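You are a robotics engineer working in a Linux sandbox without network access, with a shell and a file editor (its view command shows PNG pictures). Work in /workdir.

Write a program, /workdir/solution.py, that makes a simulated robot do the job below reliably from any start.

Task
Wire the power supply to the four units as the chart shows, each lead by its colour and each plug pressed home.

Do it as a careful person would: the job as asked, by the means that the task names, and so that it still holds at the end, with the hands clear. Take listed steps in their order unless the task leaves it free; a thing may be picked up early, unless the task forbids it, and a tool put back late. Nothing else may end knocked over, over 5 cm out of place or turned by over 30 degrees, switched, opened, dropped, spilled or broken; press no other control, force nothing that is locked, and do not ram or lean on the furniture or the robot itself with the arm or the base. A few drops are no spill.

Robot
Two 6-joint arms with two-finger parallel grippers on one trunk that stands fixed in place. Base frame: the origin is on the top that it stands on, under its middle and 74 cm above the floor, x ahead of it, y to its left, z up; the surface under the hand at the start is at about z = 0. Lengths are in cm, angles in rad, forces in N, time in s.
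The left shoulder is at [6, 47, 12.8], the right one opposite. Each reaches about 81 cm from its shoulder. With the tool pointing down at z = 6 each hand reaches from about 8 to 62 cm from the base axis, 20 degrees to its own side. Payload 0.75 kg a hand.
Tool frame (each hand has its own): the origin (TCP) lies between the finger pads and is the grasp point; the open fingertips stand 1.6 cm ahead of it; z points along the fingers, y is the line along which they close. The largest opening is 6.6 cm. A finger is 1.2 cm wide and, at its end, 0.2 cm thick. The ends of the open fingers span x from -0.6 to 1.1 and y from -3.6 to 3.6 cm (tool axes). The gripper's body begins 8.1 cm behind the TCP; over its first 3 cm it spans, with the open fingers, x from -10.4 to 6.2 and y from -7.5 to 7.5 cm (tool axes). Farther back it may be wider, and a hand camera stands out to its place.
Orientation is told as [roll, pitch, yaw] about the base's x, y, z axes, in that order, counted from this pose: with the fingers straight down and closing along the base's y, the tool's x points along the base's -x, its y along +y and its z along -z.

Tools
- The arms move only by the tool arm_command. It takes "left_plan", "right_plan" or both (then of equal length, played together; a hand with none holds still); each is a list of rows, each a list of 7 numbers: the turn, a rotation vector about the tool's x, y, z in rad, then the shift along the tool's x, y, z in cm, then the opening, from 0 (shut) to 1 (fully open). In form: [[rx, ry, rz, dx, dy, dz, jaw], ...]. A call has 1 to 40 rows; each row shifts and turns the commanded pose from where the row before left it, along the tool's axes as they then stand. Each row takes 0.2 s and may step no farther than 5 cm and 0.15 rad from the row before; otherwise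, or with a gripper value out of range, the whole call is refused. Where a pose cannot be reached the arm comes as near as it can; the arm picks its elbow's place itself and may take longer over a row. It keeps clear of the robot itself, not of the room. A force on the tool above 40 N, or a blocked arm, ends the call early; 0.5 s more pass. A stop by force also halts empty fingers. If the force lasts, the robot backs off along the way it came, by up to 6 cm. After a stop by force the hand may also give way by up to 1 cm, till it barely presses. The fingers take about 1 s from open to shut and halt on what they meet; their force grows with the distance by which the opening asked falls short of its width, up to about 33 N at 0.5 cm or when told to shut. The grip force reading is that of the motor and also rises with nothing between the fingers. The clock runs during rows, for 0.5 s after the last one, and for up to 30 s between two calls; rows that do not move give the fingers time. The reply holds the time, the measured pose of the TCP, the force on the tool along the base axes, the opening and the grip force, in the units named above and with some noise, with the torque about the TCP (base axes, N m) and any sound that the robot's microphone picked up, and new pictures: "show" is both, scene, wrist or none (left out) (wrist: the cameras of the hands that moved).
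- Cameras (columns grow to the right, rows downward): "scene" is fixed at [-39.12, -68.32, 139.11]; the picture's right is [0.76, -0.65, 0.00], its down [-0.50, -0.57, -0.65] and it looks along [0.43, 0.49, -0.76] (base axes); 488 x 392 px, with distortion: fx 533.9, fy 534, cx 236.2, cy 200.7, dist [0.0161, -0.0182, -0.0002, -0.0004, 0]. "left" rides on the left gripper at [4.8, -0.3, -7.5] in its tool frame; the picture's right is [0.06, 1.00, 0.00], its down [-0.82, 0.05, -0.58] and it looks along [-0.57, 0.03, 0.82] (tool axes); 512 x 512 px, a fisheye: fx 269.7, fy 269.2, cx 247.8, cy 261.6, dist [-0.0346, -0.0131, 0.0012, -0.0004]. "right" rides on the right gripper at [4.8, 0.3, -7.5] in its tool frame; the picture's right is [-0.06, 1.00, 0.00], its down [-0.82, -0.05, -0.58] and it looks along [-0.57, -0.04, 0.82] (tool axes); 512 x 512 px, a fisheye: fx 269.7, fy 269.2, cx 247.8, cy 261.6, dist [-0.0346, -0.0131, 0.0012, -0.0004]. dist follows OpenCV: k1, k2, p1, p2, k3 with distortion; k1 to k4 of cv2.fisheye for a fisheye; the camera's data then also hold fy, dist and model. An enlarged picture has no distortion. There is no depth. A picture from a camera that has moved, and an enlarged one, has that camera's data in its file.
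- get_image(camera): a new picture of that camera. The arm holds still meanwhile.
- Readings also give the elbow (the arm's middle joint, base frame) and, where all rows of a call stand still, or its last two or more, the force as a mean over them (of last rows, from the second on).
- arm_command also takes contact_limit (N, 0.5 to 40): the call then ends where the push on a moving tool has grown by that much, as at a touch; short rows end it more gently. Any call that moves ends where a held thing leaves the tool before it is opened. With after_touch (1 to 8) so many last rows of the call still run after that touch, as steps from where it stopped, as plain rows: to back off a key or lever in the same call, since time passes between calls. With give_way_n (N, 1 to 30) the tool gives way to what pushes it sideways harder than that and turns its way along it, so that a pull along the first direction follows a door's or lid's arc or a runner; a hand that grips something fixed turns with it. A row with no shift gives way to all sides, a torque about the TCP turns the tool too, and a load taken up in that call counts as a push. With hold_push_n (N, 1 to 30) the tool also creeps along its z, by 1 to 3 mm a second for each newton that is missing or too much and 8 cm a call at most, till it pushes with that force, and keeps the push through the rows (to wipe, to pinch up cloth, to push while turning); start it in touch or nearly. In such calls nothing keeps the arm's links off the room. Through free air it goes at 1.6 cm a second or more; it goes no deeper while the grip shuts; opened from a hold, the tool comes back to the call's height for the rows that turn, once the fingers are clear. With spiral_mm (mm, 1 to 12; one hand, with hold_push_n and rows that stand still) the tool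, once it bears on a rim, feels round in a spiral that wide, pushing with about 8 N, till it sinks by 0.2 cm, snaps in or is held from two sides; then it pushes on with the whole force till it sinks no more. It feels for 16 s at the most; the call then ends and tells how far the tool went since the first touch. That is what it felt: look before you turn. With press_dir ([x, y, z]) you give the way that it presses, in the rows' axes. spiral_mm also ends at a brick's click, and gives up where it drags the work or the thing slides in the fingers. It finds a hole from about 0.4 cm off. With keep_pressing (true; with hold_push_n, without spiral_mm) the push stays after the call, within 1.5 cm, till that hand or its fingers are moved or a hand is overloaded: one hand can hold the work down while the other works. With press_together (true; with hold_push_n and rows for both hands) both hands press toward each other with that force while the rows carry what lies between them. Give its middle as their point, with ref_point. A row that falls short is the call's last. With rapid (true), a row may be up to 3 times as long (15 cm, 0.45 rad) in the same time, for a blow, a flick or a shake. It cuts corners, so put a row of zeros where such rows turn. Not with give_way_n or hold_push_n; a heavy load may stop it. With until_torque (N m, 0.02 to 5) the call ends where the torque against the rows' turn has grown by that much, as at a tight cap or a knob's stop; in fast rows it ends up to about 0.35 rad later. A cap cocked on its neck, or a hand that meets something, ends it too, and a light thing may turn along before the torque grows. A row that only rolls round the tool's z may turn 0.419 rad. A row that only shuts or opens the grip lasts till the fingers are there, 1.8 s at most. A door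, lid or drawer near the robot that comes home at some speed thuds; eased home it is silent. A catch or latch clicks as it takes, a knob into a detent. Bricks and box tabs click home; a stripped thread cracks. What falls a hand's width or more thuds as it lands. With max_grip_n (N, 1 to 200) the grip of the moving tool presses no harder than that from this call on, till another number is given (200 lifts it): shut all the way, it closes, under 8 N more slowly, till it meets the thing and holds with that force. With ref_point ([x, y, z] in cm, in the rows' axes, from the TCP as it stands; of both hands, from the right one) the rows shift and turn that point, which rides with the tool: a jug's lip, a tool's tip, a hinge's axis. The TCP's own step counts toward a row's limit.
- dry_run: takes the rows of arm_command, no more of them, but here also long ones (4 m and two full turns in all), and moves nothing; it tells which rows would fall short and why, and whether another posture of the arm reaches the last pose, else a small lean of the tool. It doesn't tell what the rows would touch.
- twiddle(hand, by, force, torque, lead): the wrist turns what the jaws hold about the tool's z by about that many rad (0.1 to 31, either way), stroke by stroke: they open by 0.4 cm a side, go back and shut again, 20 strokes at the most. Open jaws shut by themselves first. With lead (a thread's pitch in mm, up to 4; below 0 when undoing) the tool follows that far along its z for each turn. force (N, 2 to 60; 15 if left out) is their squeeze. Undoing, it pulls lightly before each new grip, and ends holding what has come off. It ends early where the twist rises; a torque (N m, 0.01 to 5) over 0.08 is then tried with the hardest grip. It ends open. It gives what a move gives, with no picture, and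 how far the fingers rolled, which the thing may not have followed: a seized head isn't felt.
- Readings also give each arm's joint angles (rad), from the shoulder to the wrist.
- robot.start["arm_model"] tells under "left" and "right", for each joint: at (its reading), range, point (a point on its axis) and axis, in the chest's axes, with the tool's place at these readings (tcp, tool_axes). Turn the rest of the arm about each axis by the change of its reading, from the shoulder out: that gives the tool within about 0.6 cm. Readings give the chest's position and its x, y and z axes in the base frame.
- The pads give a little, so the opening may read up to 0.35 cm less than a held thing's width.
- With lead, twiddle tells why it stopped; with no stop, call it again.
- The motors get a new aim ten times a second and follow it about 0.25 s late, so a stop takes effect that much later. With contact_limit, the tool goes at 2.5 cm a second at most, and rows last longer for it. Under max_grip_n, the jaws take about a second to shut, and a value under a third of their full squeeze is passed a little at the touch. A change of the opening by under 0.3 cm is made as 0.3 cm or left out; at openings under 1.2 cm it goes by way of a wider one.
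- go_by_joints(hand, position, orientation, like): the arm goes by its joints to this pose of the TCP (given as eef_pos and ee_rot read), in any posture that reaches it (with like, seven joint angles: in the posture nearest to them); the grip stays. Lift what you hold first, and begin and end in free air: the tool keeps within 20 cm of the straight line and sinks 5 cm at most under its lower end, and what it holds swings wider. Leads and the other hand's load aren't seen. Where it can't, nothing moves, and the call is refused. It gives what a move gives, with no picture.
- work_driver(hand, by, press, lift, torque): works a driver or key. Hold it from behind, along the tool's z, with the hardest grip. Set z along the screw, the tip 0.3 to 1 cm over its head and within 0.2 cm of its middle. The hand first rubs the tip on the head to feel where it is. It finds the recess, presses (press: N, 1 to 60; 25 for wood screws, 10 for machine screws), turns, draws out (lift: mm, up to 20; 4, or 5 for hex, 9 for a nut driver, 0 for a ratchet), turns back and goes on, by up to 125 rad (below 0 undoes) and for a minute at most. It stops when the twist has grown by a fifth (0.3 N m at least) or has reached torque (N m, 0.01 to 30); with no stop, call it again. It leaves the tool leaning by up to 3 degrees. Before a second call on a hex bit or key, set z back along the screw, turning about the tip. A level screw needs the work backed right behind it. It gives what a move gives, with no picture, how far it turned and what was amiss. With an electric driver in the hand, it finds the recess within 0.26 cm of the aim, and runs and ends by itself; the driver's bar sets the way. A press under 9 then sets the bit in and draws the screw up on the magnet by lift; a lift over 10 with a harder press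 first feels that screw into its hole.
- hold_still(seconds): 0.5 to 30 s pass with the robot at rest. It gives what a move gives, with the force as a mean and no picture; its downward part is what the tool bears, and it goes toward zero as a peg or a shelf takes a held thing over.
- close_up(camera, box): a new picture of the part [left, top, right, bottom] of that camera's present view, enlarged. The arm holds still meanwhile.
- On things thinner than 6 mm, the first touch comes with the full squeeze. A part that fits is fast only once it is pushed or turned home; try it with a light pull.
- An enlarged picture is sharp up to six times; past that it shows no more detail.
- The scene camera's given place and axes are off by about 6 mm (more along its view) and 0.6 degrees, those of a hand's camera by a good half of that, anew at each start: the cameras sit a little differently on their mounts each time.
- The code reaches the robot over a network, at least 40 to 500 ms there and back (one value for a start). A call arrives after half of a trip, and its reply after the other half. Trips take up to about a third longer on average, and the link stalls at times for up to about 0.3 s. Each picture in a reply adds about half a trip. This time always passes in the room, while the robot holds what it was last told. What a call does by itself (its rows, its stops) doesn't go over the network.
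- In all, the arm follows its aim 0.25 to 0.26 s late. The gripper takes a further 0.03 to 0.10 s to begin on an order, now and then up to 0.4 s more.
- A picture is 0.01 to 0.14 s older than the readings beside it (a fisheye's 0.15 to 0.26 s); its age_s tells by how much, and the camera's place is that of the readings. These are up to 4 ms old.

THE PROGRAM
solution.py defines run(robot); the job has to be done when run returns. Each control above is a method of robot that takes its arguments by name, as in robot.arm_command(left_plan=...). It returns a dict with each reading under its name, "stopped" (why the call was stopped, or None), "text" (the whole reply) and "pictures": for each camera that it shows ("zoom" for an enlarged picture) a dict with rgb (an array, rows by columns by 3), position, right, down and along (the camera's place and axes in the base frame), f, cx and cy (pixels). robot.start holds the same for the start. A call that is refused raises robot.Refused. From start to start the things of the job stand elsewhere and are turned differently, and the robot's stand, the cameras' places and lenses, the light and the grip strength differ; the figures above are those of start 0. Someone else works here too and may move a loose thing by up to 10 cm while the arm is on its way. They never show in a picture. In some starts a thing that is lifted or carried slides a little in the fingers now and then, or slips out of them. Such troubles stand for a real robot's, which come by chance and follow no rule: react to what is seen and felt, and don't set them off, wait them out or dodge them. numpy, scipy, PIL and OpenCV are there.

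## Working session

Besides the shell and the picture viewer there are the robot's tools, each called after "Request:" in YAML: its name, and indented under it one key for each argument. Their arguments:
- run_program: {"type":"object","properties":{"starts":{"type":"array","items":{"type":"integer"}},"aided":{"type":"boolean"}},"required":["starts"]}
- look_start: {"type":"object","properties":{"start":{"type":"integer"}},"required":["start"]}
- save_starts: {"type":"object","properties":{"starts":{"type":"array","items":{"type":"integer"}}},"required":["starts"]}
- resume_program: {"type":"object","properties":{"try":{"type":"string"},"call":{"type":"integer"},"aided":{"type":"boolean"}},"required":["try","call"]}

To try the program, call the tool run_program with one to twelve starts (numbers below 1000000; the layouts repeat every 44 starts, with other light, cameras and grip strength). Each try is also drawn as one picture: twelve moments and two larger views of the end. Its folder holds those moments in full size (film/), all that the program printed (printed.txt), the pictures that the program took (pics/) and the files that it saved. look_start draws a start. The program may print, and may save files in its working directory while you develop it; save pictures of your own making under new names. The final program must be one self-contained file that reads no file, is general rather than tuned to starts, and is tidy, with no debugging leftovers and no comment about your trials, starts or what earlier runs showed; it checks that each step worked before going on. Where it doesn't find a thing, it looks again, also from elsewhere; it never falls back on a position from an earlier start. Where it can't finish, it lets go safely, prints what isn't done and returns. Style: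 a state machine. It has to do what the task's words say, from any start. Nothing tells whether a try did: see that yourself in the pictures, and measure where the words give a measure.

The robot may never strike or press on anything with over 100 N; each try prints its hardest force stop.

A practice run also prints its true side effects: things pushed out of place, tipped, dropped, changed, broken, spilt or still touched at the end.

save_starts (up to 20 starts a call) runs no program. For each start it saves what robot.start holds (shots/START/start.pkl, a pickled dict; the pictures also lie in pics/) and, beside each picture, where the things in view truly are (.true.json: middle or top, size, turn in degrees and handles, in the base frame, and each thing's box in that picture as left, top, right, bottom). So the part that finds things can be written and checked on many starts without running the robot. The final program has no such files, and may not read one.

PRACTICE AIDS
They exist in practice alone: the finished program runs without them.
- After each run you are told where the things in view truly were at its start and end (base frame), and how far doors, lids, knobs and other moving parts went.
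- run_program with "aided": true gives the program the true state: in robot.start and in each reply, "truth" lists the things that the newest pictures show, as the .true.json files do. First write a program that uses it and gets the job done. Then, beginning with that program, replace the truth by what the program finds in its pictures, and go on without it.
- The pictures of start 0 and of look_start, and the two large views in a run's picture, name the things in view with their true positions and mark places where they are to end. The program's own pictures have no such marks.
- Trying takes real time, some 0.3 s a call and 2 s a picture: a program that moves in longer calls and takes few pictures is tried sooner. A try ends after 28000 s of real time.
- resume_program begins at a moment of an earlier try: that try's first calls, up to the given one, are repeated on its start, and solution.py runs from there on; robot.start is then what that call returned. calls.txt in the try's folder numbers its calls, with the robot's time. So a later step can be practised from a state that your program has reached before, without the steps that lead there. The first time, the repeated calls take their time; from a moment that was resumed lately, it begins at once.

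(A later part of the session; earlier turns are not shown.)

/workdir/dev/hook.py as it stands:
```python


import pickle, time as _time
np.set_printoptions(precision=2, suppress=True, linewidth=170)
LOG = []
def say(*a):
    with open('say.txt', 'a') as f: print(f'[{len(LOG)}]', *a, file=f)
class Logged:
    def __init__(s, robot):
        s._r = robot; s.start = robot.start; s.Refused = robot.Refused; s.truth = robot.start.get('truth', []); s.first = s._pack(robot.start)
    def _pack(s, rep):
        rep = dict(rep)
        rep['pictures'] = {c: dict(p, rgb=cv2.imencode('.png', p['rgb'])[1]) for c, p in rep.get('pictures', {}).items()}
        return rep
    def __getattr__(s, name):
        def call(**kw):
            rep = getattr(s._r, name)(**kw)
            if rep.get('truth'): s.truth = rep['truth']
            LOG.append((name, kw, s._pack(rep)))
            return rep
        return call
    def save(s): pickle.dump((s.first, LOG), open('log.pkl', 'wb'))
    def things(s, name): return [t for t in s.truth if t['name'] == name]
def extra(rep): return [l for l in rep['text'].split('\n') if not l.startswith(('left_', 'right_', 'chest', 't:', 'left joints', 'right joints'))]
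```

```bash
cd /workdir && ls -la . src dev && wc -l src/* && cat build.sh
```

```text
.:
total 164
drwxr-xr-x  9 agent agent   4096 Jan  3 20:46 .
drwxr-xr-x 22 root  root    4096 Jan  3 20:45 ..
-rwxr-xr-x  1 agent agent    380 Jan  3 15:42 build.sh
drwxr-xr-x  2 agent agent   4096 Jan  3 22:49 dev
-rw-r--r--  1 agent agent    658 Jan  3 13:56 mont.py
drwxr-xr-x  2 agent agent   4096 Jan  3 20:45 pics
drwxr-xr-x 31 agent agent   4096 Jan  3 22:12 runs
drwxr-xr-x 22 agent agent   4096 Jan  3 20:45 shots
-rw-r--r--  1 agent agent 116144 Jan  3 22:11 solution.py
drwxr-xr-x  2 agent agent   4096 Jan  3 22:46 src
drwxr-xr-x  3 agent agent   4096 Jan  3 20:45 start0
drwxr-xr-x  4 agent agent   4096 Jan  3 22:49 tmp
-rw-r--r--  1 agent agent    981 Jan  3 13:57 truth.py

dev:
total 192
drwxr-xr-x 2 agent agent 4096 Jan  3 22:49 .
drwxr-xr-x 9 agent agent 4096 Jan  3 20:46 ..
-rwxr-xr-x 1 agent agent  205 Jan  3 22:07 brief.sh
-rw-r--r-- 1 agent agent  687 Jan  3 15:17 common.py
-rw-r--r-- 1 agent agent 1420 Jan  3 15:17 e1.py
-rw-r--r-- 1 agent agent  853 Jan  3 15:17 e10.py
-rw-r--r-- 1 agent agent 1178 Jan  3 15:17 e11.py
-rw-r--r-- 1 agent agent 1509 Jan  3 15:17 e2.py
-rw-r--r-- 1 agent agent 1049 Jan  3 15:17 e3.py
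-rw-r--r-- 1 agent agent  488 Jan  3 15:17 e4.py
-rw-r--r-- 1 agent agent 1509 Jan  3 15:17 e5.py
-rw-r--r-- 1 agent agent  564 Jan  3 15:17 e6.py
-rw-r--r-- 1 agent agent 2715 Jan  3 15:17 e7.py
-rw-r--r-- 1 agent agent 1200 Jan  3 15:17 e8.py
-rw-r--r-- 1 agent agent  571 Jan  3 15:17 e9.py
-rw-r--r-- 1 agent agent  466 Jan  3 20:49 edit.py
-rw-r--r-- 1 agent agent  548 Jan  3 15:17 geo.py
-rw-r--r-- 1 agent agent 1095 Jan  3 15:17 hook.py
-rw-r--r-- 1 agent agent 1342 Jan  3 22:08 layouts.py
-rw-r--r-- 1 agent agent 2946 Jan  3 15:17 lib0.py
-rw-r--r-- 1 agent agent 3862 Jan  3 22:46 load.py
-rw-r--r-- 1 agent agent  665 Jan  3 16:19 pics.py
-rw-r--r-- 1 agent agent 1481 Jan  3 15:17 t_base.py
-rw-r--r-- 1 agent agent 1974 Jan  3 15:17 t_cal.py
-rw-r--r-- 1 agent agent 1621 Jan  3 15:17 t_chart.py
-rw-r--r-- 1 agent agent 1157 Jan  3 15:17 t_col.py
-rw-r--r-- 1 agent agent 1086 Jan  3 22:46 t_cord.py
-rw-r--r-- 1 agent agent  657 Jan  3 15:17 t_dim.py
-rw-r--r-- 1 agent agent 4392 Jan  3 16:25 t_edge.py
-rw-r--r-- 1 agent agent 1406 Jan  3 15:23 t_feas.py
-rw-r--r-- 1 agent agent 2182 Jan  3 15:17 t_fing.py
-rw-r--r-- 1 agent agent 1142 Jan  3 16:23 t_give.py
-rw-r--r-- 1 agent agent 1371 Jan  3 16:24 t_held.py
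-rw-r--r-- 1 agent agent  863 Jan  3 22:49 t_hook.py
-rw-r--r-- 1 agent agent  809 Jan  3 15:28 t_map.py
-rw-r--r-- 1 agent agent 1243 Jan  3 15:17 t_plug.py
-rw-r--r-- 1 agent agent  826 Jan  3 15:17 t_seek.py
-rw-r--r-- 1 agent agent 4836 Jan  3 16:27 t_shape.py
-rw-r--r-- 1 agent agent 1114 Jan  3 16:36 t_sharp.py
-rw-r--r-- 1 agent agent  956 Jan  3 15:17 t_slack.py
-rw-r--r-- 1 agent agent 1774 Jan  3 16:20 t_stiff.py
-rw-r--r-- 1 agent agent 2065 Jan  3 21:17 t_tac.py
-rw-r--r-- 1 agent agent 1190 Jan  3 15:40 t_x.py
-rw-r--r-- 1 agent agent 5931 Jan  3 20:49 trace.py
-rw-r--r-- 1 agent agent 3456 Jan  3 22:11 x_foot.py

src:
total 148
drwxr-xr-x 2 agent agent  4096 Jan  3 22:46 .
drwxr-xr-x 9 agent agent  4096 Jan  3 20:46 ..
-rw-r--r-- 1 agent agent  2859 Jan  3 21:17 10_geometry.py
-rw-r--r-- 1 agent agent  6511 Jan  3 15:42 20_view.py
-rw-r--r-- 1 agent agent  9760 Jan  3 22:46 30_base.py
-rw-r--r-- 1 agent agent  2834 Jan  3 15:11 35_chart.py
-rw-r--r-- 1 agent agent 13352 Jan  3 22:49 40_plug.py
-rw-r--r-- 1 agent agent  3307 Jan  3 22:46 45_cord.py
-rw-r--r-- 1 agent agent  3036 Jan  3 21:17 50_kinematics.py
-rw-r--r-- 1 agent agent  3209 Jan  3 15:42 55_calibration.py
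-rw-r--r-- 1 agent agent  6509 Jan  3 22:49 60_room.py
-rw-r--r-- 1 agent agent 12567 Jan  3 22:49 65_planner.py
-rw-r--r-- 1 agent agent 12432 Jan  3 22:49 67_tactics.py
-rw-r--r-- 1 agent agent  6574 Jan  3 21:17 70_arm.py
-rw-r--r-- 1 agent agent  5533 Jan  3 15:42 75_cell.py
-rw-r--r-- 1 agent agent 26426 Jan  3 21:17 80_job.py
   100 src/10_geometry.py
   122 src/20_view.py
   181 src/30_base.py
    58 src/35_chart.py
   240 src/40_plug.py
    61 src/45_cord.py
    60 src/50_kinematics.py
    71 src/55_calibration.py
   117 src/60_room.py
   228 src/65_planner.py
   204 src/67_tactics.py
   149 src/70_arm.py
   107 src/75_cell.py
   552 src/80_job.py
  2250 total
#!/bin/bash
# build.sh [python lines]  -> traced dev build;  build.sh final -> clean build
cd /workdir
if [ "$1" = final ]; then cat src/*.py > solution.py; else cat src/*.py dev/hook.py dev/trace.py > solution.py; for l in "$@"; do echo "$l" >> solution.py; done; fi
python -m pyflakes solution.py 2>/dev/null | head; python -c "import ast;ast.parse(open('solution.py').read())"
```

```bash
cd /workdir && cat src/80_job.py
```

```text
# ---------------------------------------------------------------- the job

class State(Enum):
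    FIND_BASE = auto()
    CALIBRATE = auto()
    READ_CHART = auto()
    SURVEY = auto()
    CHOOSE_LEAD = auto()
    FIND_PLUGS = auto()
    MAKE_PLAN = auto()
    PICK = auto()
    RELAY = auto()
    CARRY = auto()
    INSERT = auto()
    PRESS = auto()
    RELEASE = auto()
    INSPECT = auto()
    REGRIP = auto()
    VERIFY = auto()
    RECOVER = auto()
    FINISH = auto()


LOW_HOVER, ENTRY_DEPTH, HOME_GAP = 1.5, 0.22, 0.17
ENTRY_FORCE, PRESS_FORCE, MOST_FORCE = 13.0, 23.0, 32.0
ROUNDS_PER_LEAD, ROUNDS_PER_SOCKET = 12, 4

# Where the pin feels for the hole: along the fingers and across them, from the place aimed at.
PECKS = ((0, 0), (0.28, 0), (-0.28, 0), (0, 0.22), (0, -0.22), (0.55, 0), (-0.55, 0))
# A plug that leans jams, so one that sticks is rocked by these steps along the fingers under a growing push.
ROCKING = (0.0, 0.4, -0.8, 1.1, -1.4, 0.7)


def backed(pose, distance):
    return pose.shifted(-distance * pose.R[:, 2])


def outward(side):
    return np.array([1.0, 1.0 if side == "left" else -1.0, 1.0])


class Job:
    """The state machine. Each state's method checks its own work and returns the next state."""

    def __init__(self, robot):
        self.cell = Cell(robot)
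        self.room, self.calibration = self.cell.room, self.cell.calibration
        self.arm = self.wiring = self.colour = self.tactics = self.plan = self.aside = None
        self.number = self.seat = self.mouth = None
        self.unchecked, self.confirmed, self.verified = [], set(), False
        self.base_found, self.calibrated, self.surveyed = False, set(), False
        self.hints = {colour: [] for colour in HUES}
        self.rounds = Counter()

    def run(self):
        state = State.FIND_BASE
        while state is not None:
            try:
                state = getattr(self, state.name.lower())()
            except (Setback, self.cell.robot.Refused) as setback:
                print(f"{state.name}: {setback}")
                self.rounds["setbacks"] += 1
                state = None if state is State.FINISH else State.RECOVER if self.rounds["setbacks"] < 40 \
                    else State.FINISH

    # ------------------------------------------------------------ helpers

    def _park(self, arm):
        pose = Pose(tool_axes(0.0), outward(arm.side) * [30.0, 44.0, 30.0])
        if norm(arm.tool().p - pose.p) > 3:
            arm.travel(pose, FULL_OPENING)

    def _use(self, side):
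        """Hands the work to that arm, with the other one out of its way."""
        if self.arm is not self.cell.arms[side]:
            self._park(self.cell.arms[SIDES[1 - SIDES.index(side)]])
            self.arm = self.cell.arms[side]
        return self.arm

    def _nearest_arm(self, point):
        def distance(arm):
            return norm((point - arm.kinematics.shoulder)[:2]) - (10 if arm is self.arm else 0)

        return self._use(min(self.cell.arms.values(), key=distance).side)

    def _finder(self, views, colour=None):
        return PlugFinder(views, colour or self.colour, self.calibration.base())

    def _open_sockets(self, colour):
        return [number for number in self.wiring[colour] if number not in self.room.seated]

    def _plausible(self, plug, views):
        """Rules out the chart's dots and lines, and what floats in the air."""
        sight_lines = np.linspace([view.pose.p for view in views], plug.centre, 30)
        return plug.score > 0.7 and self.room.to_chart(sight_lines).min() > 0.4 \
            and (plug.centre[2] < 3.2 or self.room.to_base(plug.centre) < 10)

    def _doubt(self, number):
        self.confirmed.discard(number)
        self.unchecked += [] if number in self.unchecked else [number]

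    def _note_plugs(self, views):
        """Brings the room's plugs up to date with the views; returns the loose ones that they show, by colour."""
        room, shown = self.room, {}
        for colour, sockets in self.wiring.items():
            finder = self._finder(views, colour)
            found = [plug for plug in finder.search() if self._plausible(plug, views)] \
                if self._open_sockets(colour) else []
            for number in sockets:
                within = 3.5 if number in room.seated else 1.2
                standing = [plug for plug in found if norm(plug.centre - room.home(number).at(-0.3)) < within]
                found = [plug for plug in found if plug not in standing]
                if standing and number not in room.seated:
                    room.seated[number] = colour
                    self._doubt(number)
            wanted = len(self._open_sockets(colour))
            for number in sockets:
                if len(found) > wanted and number in room.seated:
                    self._doubt(number)
            shown[colour] = found[:wanted]
            kept = [plug for plug in room.loose[colour] if not finder.would_show(plug)]
            if colour != self.colour:
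                found = [plug for plug in found if all(norm(plug.centre - old.centre) > 2.5 for old in kept)]
            kept = [plug for plug in kept if all(norm(plug.centre - new.centre) > 2.5 for new in found)]
            room.loose[colour] = (found + kept)[:wanted]
        return shown

    # ------------------------------------------------------------ getting to know the place

    def find_base(self):
        arms = self.cell.arms.values()
        self.base_found = self.rounds["setbacks"] == 0 and any(
            self.cell.find_base(arm, self.cell.first_picture(arm)) for arm in arms)
        for place, arm in itertools.product(([24.0, 24.0, 30.0], [32.0, 12.0, 28.0]), arms):
            if not self.base_found:
                start = arm.tool()
                arm.nudge(UP * max(0.0, place[2] - start.p[2]), stride=3.0)
                arm.glide(Pose(tool_axes(0.0), outward(arm.side) * place), FULL_OPENING)
                self.base_found = self.cell.find_base(arm, self.cell.picture(arm))
        return State.CALIBRATE if self.base_found else State.FINISH

    def calibrate(self):
        """Sights the base from the most telling poses till each camera's place on its hand is known."""
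        for side in ("right", "left"):
            arm, sightings = self._use(side), 0
            for _ in range(7):
                if side in self.calibrated:
                    break
                targets = self.calibration.base()([[x, 0.0, TOP] for x in (0.0, -7.0 * outward(side)[1])])
                viewpoints = [pair for target in targets
                              for pair in self.cell.viewpoints(arm, target, 21.0, pitches=(35, 0, -35))]
                view = self.cell.visit(arm, [(0.3 * cost + 3 * np.log(self.calibration.doubt(side, pose)), pose)
                                             for cost, pose in viewpoints])
                sightings += view is not None and view.marks > 0
                if sightings >= 3 and self.calibration.doubt(side) < 0.13 or sightings >= 5:
                    self.calibrated.add(side)
            if sightings >= 3:
                self.calibrated.add(side)
            if side not in self.calibrated:
                raise Setback(f"the {side} camera does not make out the base")
        return State.READ_CHART

    def read_chart(self):
        arm, views = self._use("left"), []
        for x, distance in ((0, 34), (10, 30), (-10, 30), (18, 28), (-16, 28), (5, 40)):
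            target = self.calibration.base()([x, 21.0, 11.0])
            facing = self.calibration.base().R[:, 1]
            viewpoints = self.cell.viewpoints(arm, target, distance, pitches=(-20, -35))
            view = self.cell.visit(arm, [(cost + 6 * angle_between(pose.R[:2, 2], facing[:2]), pose)
                                         for cost, pose in viewpoints])
            views += [] if view is None else [view]
            chart = find_chart(views)
            if chart is not None and wiring_of(chart[1]) is not None:
                self.room.chart, self.wiring = chart[0], wiring_of(chart[1])
                return State.SURVEY
        raise Setback("the chart cannot be read")

    def survey(self):
        for x in (24.0, -26.0):
            target = self.calibration.base()([x, -8.0, 0.0])
            self._note_plugs(self.cell.look_round(self._nearest_arm(target), target, 32.0))
        self.surveyed = True
        return State.CHOOSE_LEAD

    # ------------------------------------------------------------ one plug after another

    def choose_lead(self):
        """The leads of the inner supply sockets go first, as their cords would be hardest to get past later."""
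        if self.unchecked:
            return State.INSPECT
        waiting = [colour for colour in HUES if self._open_sockets(colour) and self.rounds[colour] < ROUNDS_PER_LEAD]
        if not waiting:
            return State.VERIFY

        def rank(colour):
            x = SOCKETS[self.wiring[colour][0], 0]
            return self.rounds[colour] // 6, len(self._open_sockets(colour)), abs(x), -x

        self.colour = min(waiting, key=rank)
        self.rounds[self.colour] += 1
        self.verified = False
        return State.FIND_PLUGS

    def find_plugs(self):
        known = self.room.loose[self.colour]
        places = ([np.mean([plug.centre for plug in known], axis=0)] if known else []) + self.hints[self.colour]
        sweep = self.calibration.base()([(x, y, 0.0) for x in (0, -20, 20, -36, 34) for y in (-14, 4)])
        if places:
            sweep = sweep[np.argsort(norm(sweep - places[0], axis=1))]
        for target in places + list(sweep):
            for _ in range(2):
                shown = self._note_plugs(self.cell.look_round(self._nearest_arm(target), target, 22.0))[self.colour]
                if self.unchecked:
                    return State.INSPECT
                if not shown:
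                    break
                middle = np.mean([plug.centre for plug in shown], axis=0)
                if norm(middle - target) < 10:
                    return State.MAKE_PLAN
                target = middle
        raise Setback(f"no loose {self.colour} plug is to be seen")

    def make_plan(self):
        self.tactics = Tactics(self.room, self.colour, self.wiring[self.colour])
        plans = self.tactics.direct_plans()
        if min((plan.cost for plan in plans), default=np.inf) > 11:
            plans += self.tactics.relay_plans()
        if not plans:
            raise Setback(f"the {self.colour} plug is out of the hands' reach")
        self.plan = min(plans, key=lambda plan: (plan.socket is None and plan.cost > RELAY_COST, plan.cost))
        return State.PICK

    def _sight_loose(self, plug, enlarged):
        """The plug as the hand's camera now shows it; it may have moved, as the hand pushes its cord."""
        view = self.cell.picture(self.arm)
        finder = self._finder([view])
        seen = finder.fit(Guesses([plug], 1.0, 0.3))
        if seen.score < 0.8:
            twins = [other for other in self.room.plugs(self.colour) if other is not self.plan.plug]
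            seen = max([seen] + [other for other in finder.search() if norm(other.centre - plug.centre) < 7
                                 and all(norm(other.centre - twin.centre) > 2 for twin in twins)],
                       key=lambda other: other.score)
        if enlarged:
            finder = self._finder([self.cell.close_up(self.arm, view, seen.centre, 2.8)])
            seen = finder.sharpen(finder.fit(Guesses([seen], 0.6, 0.2)))
        if seen.score < 0.7 or angle_between(seen.axis, self.plan.plug.axis) > 0.7:
            raise Setback(f"the {self.colour} plug is not where it was")
        return seen.settled(view.pose.p)

    def _reach_round(self):
        """Steers the open fingers round the planned plug by sight, the more slowly if it moves; returns the plug."""
        arm, plug, grasp = self.arm, self.plan.plug, self.plan.grasp
        gap = APPROACH
        for stage in range(9):
            before, plug = plug, self._sight_loose(plug, enlarged=gap == 0)
            goal = grasp_pose(plug, grasp.pose.R[:, 1], grasp.angle)
            off = goal.local(arm.tool().p)
            slack = 0.3 if stage < 5 else 0.45
            if gap == 0 and abs(off[0]) < slack and abs(off[1]) < 0.5 and off[2] > -slack - 0.1 \
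                    and norm(goal.offset_to(arm.tool())[3:]) < 0.4 * slack:
                return plug
            if arm.planner.clearance(goal.R[None], goal.p[None], PINCH_OPENING, but=self.plan.plug.centre)[0] < -0.2:
                raise Setback(f"the {self.colour} plug lies too close to something")
            restless = norm(plug.centre - before.centre) > 0.6 or abs(off[1]) > 0.6
            gaps = (3.0,) if stage == 0 else (1.5,) if restless else (1.2, 0.3, 0.0) if gap > 2 else (0.3, 0.0) \
                if gap > 0 else (0.0,)
            for gap in gaps:
                arm.steer(backed(goal, gap), 1.0 if gap > 1 else 0.8)
        raise Setback(f"the {self.colour} plug keeps moving away")

    def pick(self):
        arm = self._use(self.plan.side)
        arm.travel(backed(self.plan.grasp.pose, APPROACH), PINCH_OPENING)
        plug = self._reach_round()
        self.aside = self.tactics.aside(self.plan.plug, arm.tool())
        held = plug.moved(arm.tool().inverse())
        arm.grip(0.0)
        if not arm.holds_plug():
            raise Setback(f"the fingers did not close on the {self.colour} plug alone")
        arm.held, self.number = held, self.plan.socket
        self.rounds["aims"] = self.rounds["rescues"] = 0
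        self.room.loose[self.colour].remove(self.plan.plug)
        self.hints[self.colour] = [self.plan.plug.centre]
        arm.nudge(4 * UP, stride=2.0)
        self._check_hold()
        return State.RELAY if self.plan.socket is None else State.CARRY

    def _check_hold(self):
        if not self.arm.holds_plug():
            self.arm.held = None
            self.hints[self.colour].insert(0, self.arm.tool().p * [1, 1, 0])
            raise Setback(f"the {self.colour} plug has slipped from the fingers")

    def _anchor(self):
        """Where the cord is tied down, if the lead's other plug is seated."""
        ends = [self.room.home(number) for number in self.wiring[self.colour] if number in self.room.seated]
        return ends[0].at(RELIEF_END) if ends else None

    def _let_go(self):
        """Opens and draws back along the fingers, so that no cord stays hooked between them."""
        arm = self.arm
        arm.held = None
        arm.relax()
        arm.grip(PINCH_OPENING)
        arm.nudge(0.5 * UP - APPROACH * arm.tool().R[:, 2], stride=2.5)

    def relay(self):
        """Lays the held plug down on the planned spot."""
        arm, spot = self.arm, self.plan.spot
        turned = turn(UP * np.arctan2(spot.axis[1], spot.axis[0])) @ lying_grasp(arm.grasp_angle())[0].R
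        pose = seating_pose(arm.held, spot, turned)
        arm.travel(pose.shifted(3.0 * UP), anchor=self._anchor())
        for gap in (1.0, 0.15):
            arm.steer(pose.shifted(gap * UP), 0.9)
        self._check_hold()
        self.room.loose[self.colour].append(spot)
        self._let_go()
        return State.CHOOSE_LEAD

    def carry(self):
        """Takes the plug over its socket. A first plug goes high, and its twin is let down on a chosen spot."""
        arm = self.arm
        delivery = self.tactics.delivery(arm.side, arm.tool(), arm.held, self.number, self.aside)
        if not np.isfinite(delivery.cost):
            raise Setback(f"the {self.colour} plug cannot be seated as it is held")
        if delivery.hang is not None:
            self.room.loose[self.colour] = []
            arm.travel(delivery.hang.shifted(HANG_HEIGHT * UP), heights=(HANG_HEIGHT,), rest=4)
            self._check_hold()
            arm.glide(delivery.hang.shifted(TOUCHDOWN_HEIGHT * UP), stride=2.0)
            self.hints[self.colour] = [delivery.landing]
        arm.travel(delivery.seat.shifted(HIGH_HOVER * UP), anchor=self._anchor(), stride=3.0)
        self._check_hold()
        self.seat = delivery.seat
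        return State.INSERT

    # ------------------------------------------------------------ seating a plug

    def _over(self, place, gap):
        """The tool's pose with the held plug upright and its pin's tip that far above place."""
        return seating_pose(self.arm.held, Plug(place + (PIN_TIP + gap) * UP, -UP), self.seat.R)

    def _take_sight(self):
        """Looks how the plug sits in the fingers and where the socket's mouth is by the arm's own reckoning.

        Returns how far the pin is from where it was thought to be."""
        arm = self.arm
        view = self.cell.look(arm)
        self.mouth = arm.reckoning(view)(self.room.socket(self.number))
        to_view = arm.reckoning(view).inverse() @ arm.tool()
        guess = arm.held.moved(to_view)
        finder = self._finder([self.cell.close_up(arm, view, guess.at(0.2), 2.8)])
        seen = finder.fit(Guesses([guess], 0.5, 0.1))
        if seen.score < 0.78:
            slid = [Plug(guess.at(slide), turn(swing * to_view.R[:, 1]) @ guess.axis)
                    for slide in (-0.8, 0.0, 0.8) for swing in (-0.6, -0.3, 0.0, 0.3, 0.6)]
            seen = finder.fit(Guesses(slid, 0.4, 0.3))
        if seen.score < 0.78:
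            return np.inf
        seen = finder.sharpen(seen)
        arm.held = seen.moved(to_view.inverse())
        return norm(seen.tip - guess.tip)

    def _take_aim(self):
        """Comes down to hover over the socket, till two looks in a row agree on the pin."""
        arm = self.arm
        self._take_sight()
        for _ in range(2):
            seat = self._over(self.mouth, -HOME_DEPTH)
            if np.isinf(arm.planner.cost(seat.R[None], seat.p[None], arm.opening(), room=-0.1)[0]):
                raise Setback(f"the {self.colour} plug has turned too far in the fingers")
            arm.steer(self._over(self.mouth, LOW_HOVER), stride=2.0)
            self._check_hold()
            if self._take_sight() < 0.35:
                return

    def _peck(self, place):
        """Lowers the pin onto place, steering as it goes; returns the height at which a light push leaves its tip."""
        arm, over = self.arm, self._over(place, 0.0)
        for gap in (0.7, 0.4, 0.25, 0.25, 0.2, 0.2):
            off = arm.tool().offset_to(over.shifted(gap * UP))
            miss = arm.plug().tip - place
            if miss[2] < 0.45 and norm(miss[:2]) < 0.09:
                break
            arm.nudge(0.75 * (gap * UP - miss), 0.75 * off[3:] * (gap > 0.3))
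        arm.bear_down(over, ENTRY_FORCE, over.p[2] - 2 * ENTRY_DEPTH)
        return arm.plug().tip[2]

    def insert(self):
        arm, felt = self.arm, []
        self.rounds["aims"] += 1
        if self.rounds["aims"] > 3:
            raise Setback(f"the {self.colour} plug does not go into socket {SOCKET_NAMES[self.number]}")
        self._take_aim()
        closing = self.seat.R[:, 1]
        for ahead, aside in PECKS[:3 if self.rounds["aims"] == 1 else None]:
            place = self.mouth + ahead * np.cross(closing, UP) + aside * closing
            place[2] = max(felt, default=place[2])
            felt.append(self._peck(place))
            if felt[-1] < place[2] - ENTRY_DEPTH:
                self.mouth = place
                return State.PRESS
            arm.relax()
            arm.nudge(1.0 * UP)
        arm.nudge(2.0 * UP)
        return State.INSERT

    def press(self):
        """Pushes the plug down till it has come to its stop or slips in the fingers."""
        arm, over = self.arm, self._over(self.mouth, 0.0)
        home = over.p[2] - HOME_DEPTH
        try:
            arm.bear_down(over, PRESS_FORCE, home - 0.3)
            for sway in ROCKING:
                if arm.tool().p[2] < home + HOME_GAP:
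                    break
                arm.lean(np.clip(MOST_FORCE - arm.push(), 0, 2.5), np.r_[sway * cord_side(over.R), 0, 0, 0])
            if arm.tool().p[2] > home - 0.3:
                arm.bear_down(over, min(arm.push() + 4, MOST_FORCE), home - 0.3)
        except Setback as setback:
            print(f"PRESS: {setback}")
        arm.relax()
        if np.isfinite(self._take_sight()) and arm.plug().tip[2] > self.mouth[2] - ENTRY_DEPTH and arm.holds_plug():
            arm.nudge(3.0 * UP)
            return State.INSERT
        return State.RELEASE

    def release(self):
        self.room.seated[self.number] = self.colour
        self._doubt(self.number)
        self._let_go()
        return State.INSPECT

    def _sight_seated(self, view):
        """The plug that stands in the socket as an enlarged picture shows it; None if it shows none."""
        home = self.room.home(self.number)
        finder = self._finder([self.cell.close_up(self.arm, view, home.at(-0.4), 2.8)])
        seen = finder.fit(Guesses([home, Plug(home.at(-0.4), -UP)], np.diag([0.08, 0.08, 0.5]), 0.15, PIN_TIP))
        if seen.score < 0.6:
            return None
        seen = finder.sharpen(seen)
        sight, miss = seen.at(BODY_FRONT) - view.pose.p, home.centre - seen.at(BODY_FRONT)
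        shift = sight * (miss[:2] @ sight[:2]) / (sight[:2] @ sight[:2])
        return seen.moved(Pose(p=shift)) if norm((miss - shift)[:2]) < 0.4 and norm(shift) < 1.5 else None

    def _views_of(self, plug):
        """Views that show the plug from the side along with the base's print: from here if that will do, then others."""
        arm, lines = self.arm, []
        camera = arm.tool() @ self.calibration.mount(arm.side)
        line = plug.centre - camera.p
        if norm(line) < 30 and 0.25 < -unit(line)[2] < 0.8 and angle_between(line, camera.R[:, 2]) < rad(40):
            lines.append(line)
            yield self.cell.look(arm)
        for _ in range(3):
            arm = self._nearest_arm(plug.centre)
            view = self.cell.visit(arm, self.cell.viewpoints(arm, plug.centre, 24.0, taken=lines, pitches=(-25, 64)))
            if view is not None:
                lines.append(plug.centre - view.pose.p)
                yield view

    def inspect(self):
        """Looks whether a plug stands in its socket with its shoulder down on the top."""
        number = self.number = min(self.unchecked, key=lambda n: norm(self.room.socket(n) - self.arm.tool().p))
        self.unchecked.remove(number)
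        self.colour = self.room.seated[number]
        sightings = (self._sight_seated(view) for view in self._views_of(self.room.home(number)) if view.marks)
        plug = next(filter(None, sightings), None)
        if plug is None:
            del self.room.seated[number]
            self.hints[self.colour].insert(0, self.room.socket(number))
        elif plug.at(BODY_FRONT)[2] < TOP + HOME_GAP:
            self.confirmed.add(number)
        elif self.rounds[number] < ROUNDS_PER_SOCKET:
            self.rounds[number] += 1
            self.verified = False
            self._doubt(number)
            return State.REGRIP
        return State.CHOOSE_LEAD

    def regrip(self):
        """Takes a plug that stands proud by its strain relief, where the fingers cannot slide down it."""
        options = []
        for arm, held in itertools.product(self.cell.arms.values(), map(held_by_relief, SEATING_ANGLES[:4])):
            costs, R, p = arm.planner.seatings(self.number, held)
            costs += 2 * (arm is not self.arm) + 0.5 * norm(rotvec_of(R @ arm.tool().R.T), axis=1)
            options.append((costs.min(), arm.side, held, Pose(R[costs.argmin()], p[costs.argmin()])))
        cost, side, held, self.seat = min(options, key=lambda option: option[0])
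        if np.isinf(cost):
            raise Setback(f"the plug in socket {SOCKET_NAMES[self.number]} is out of the hands' reach")
        arm = self._use(side)
        arm.travel(backed(self.seat.shifted(0.5 * UP), APPROACH), PINCH_OPENING)
        for gaps in ((3.0,), (1.2, 0.3, 0.0), (0.0, 0.0)):
            view = self.cell.look(arm)
            plug = self._sight_seated(view)
            if plug is None:
                raise Setback(f"the plug in socket {SOCKET_NAMES[self.number]} is not to be seen")
            self.mouth, relief = arm.reckoning(view)([self.room.socket(self.number), plug.at(RELIEF_GRIP)])
            for gap in gaps:
                arm.steer(backed(Pose(self.seat.R, relief - self.seat.R @ held.at(RELIEF_GRIP)), gap), 0.85)
        arm.grip(0.0)
        if arm.opening() < 0.35:
            raise Setback(f"the fingers missed the plug in socket {SOCKET_NAMES[self.number]}")
        arm.held = Plug(arm.tool().local(relief) * [1, 0, 1] - RELIEF_GRIP * held.axis, held.axis)
        return State.PRESS

    # ------------------------------------------------------------ ending

    def verify(self):
        """Has every plug inspected once more after the last handling of any."""
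        if self.verified:
            return State.FINISH
        self.verified = True
        for number in self.room.seated:
            self._doubt(number)
        return State.CHOOSE_LEAD

    def recover(self):
        """Frees the working hand, laying down what it holds, and takes up the work where it stands."""
        arm = self.arm
        if arm is not None and arm.held is not None and arm.holds_plug() and self.rounds["rescues"] < 2:
            self.rounds["rescues"] += 1
            arm.relax()
            arm.nudge(3.0 * UP, stride=2.0)
            spot = self.tactics.resting_place(arm.side, arm.plug(), arm.grasp_angle())[1]
            if spot is not None:
                self.plan = self.plan._replace(spot=spot)
                return State.RELAY
        if arm is not None and (arm.tool().p[2] < 12 or arm.jaw == 0):
            self._let_go()
        if not self.base_found:
            return State.FIND_BASE
        if len(self.calibrated) < 2:
            return State.CALIBRATE
        if self.wiring is None:
            return State.READ_CHART
        return State.CHOOSE_LEAD if self.surveyed else State.SURVEY

    def finish(self):
        for number, name in enumerate(SOCKET_NAMES):
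            if number not in self.confirmed:
                print(f"Not done: socket {name} has no plug that is seen to be home.")
        if self.arm is not None and self.arm.jaw == 0:
            self._let_go()
        for arm in self.cell.arms.values() if self.base_found else ():
            self._park(arm)
        return None


def run(robot):
    Job(robot).run()
```

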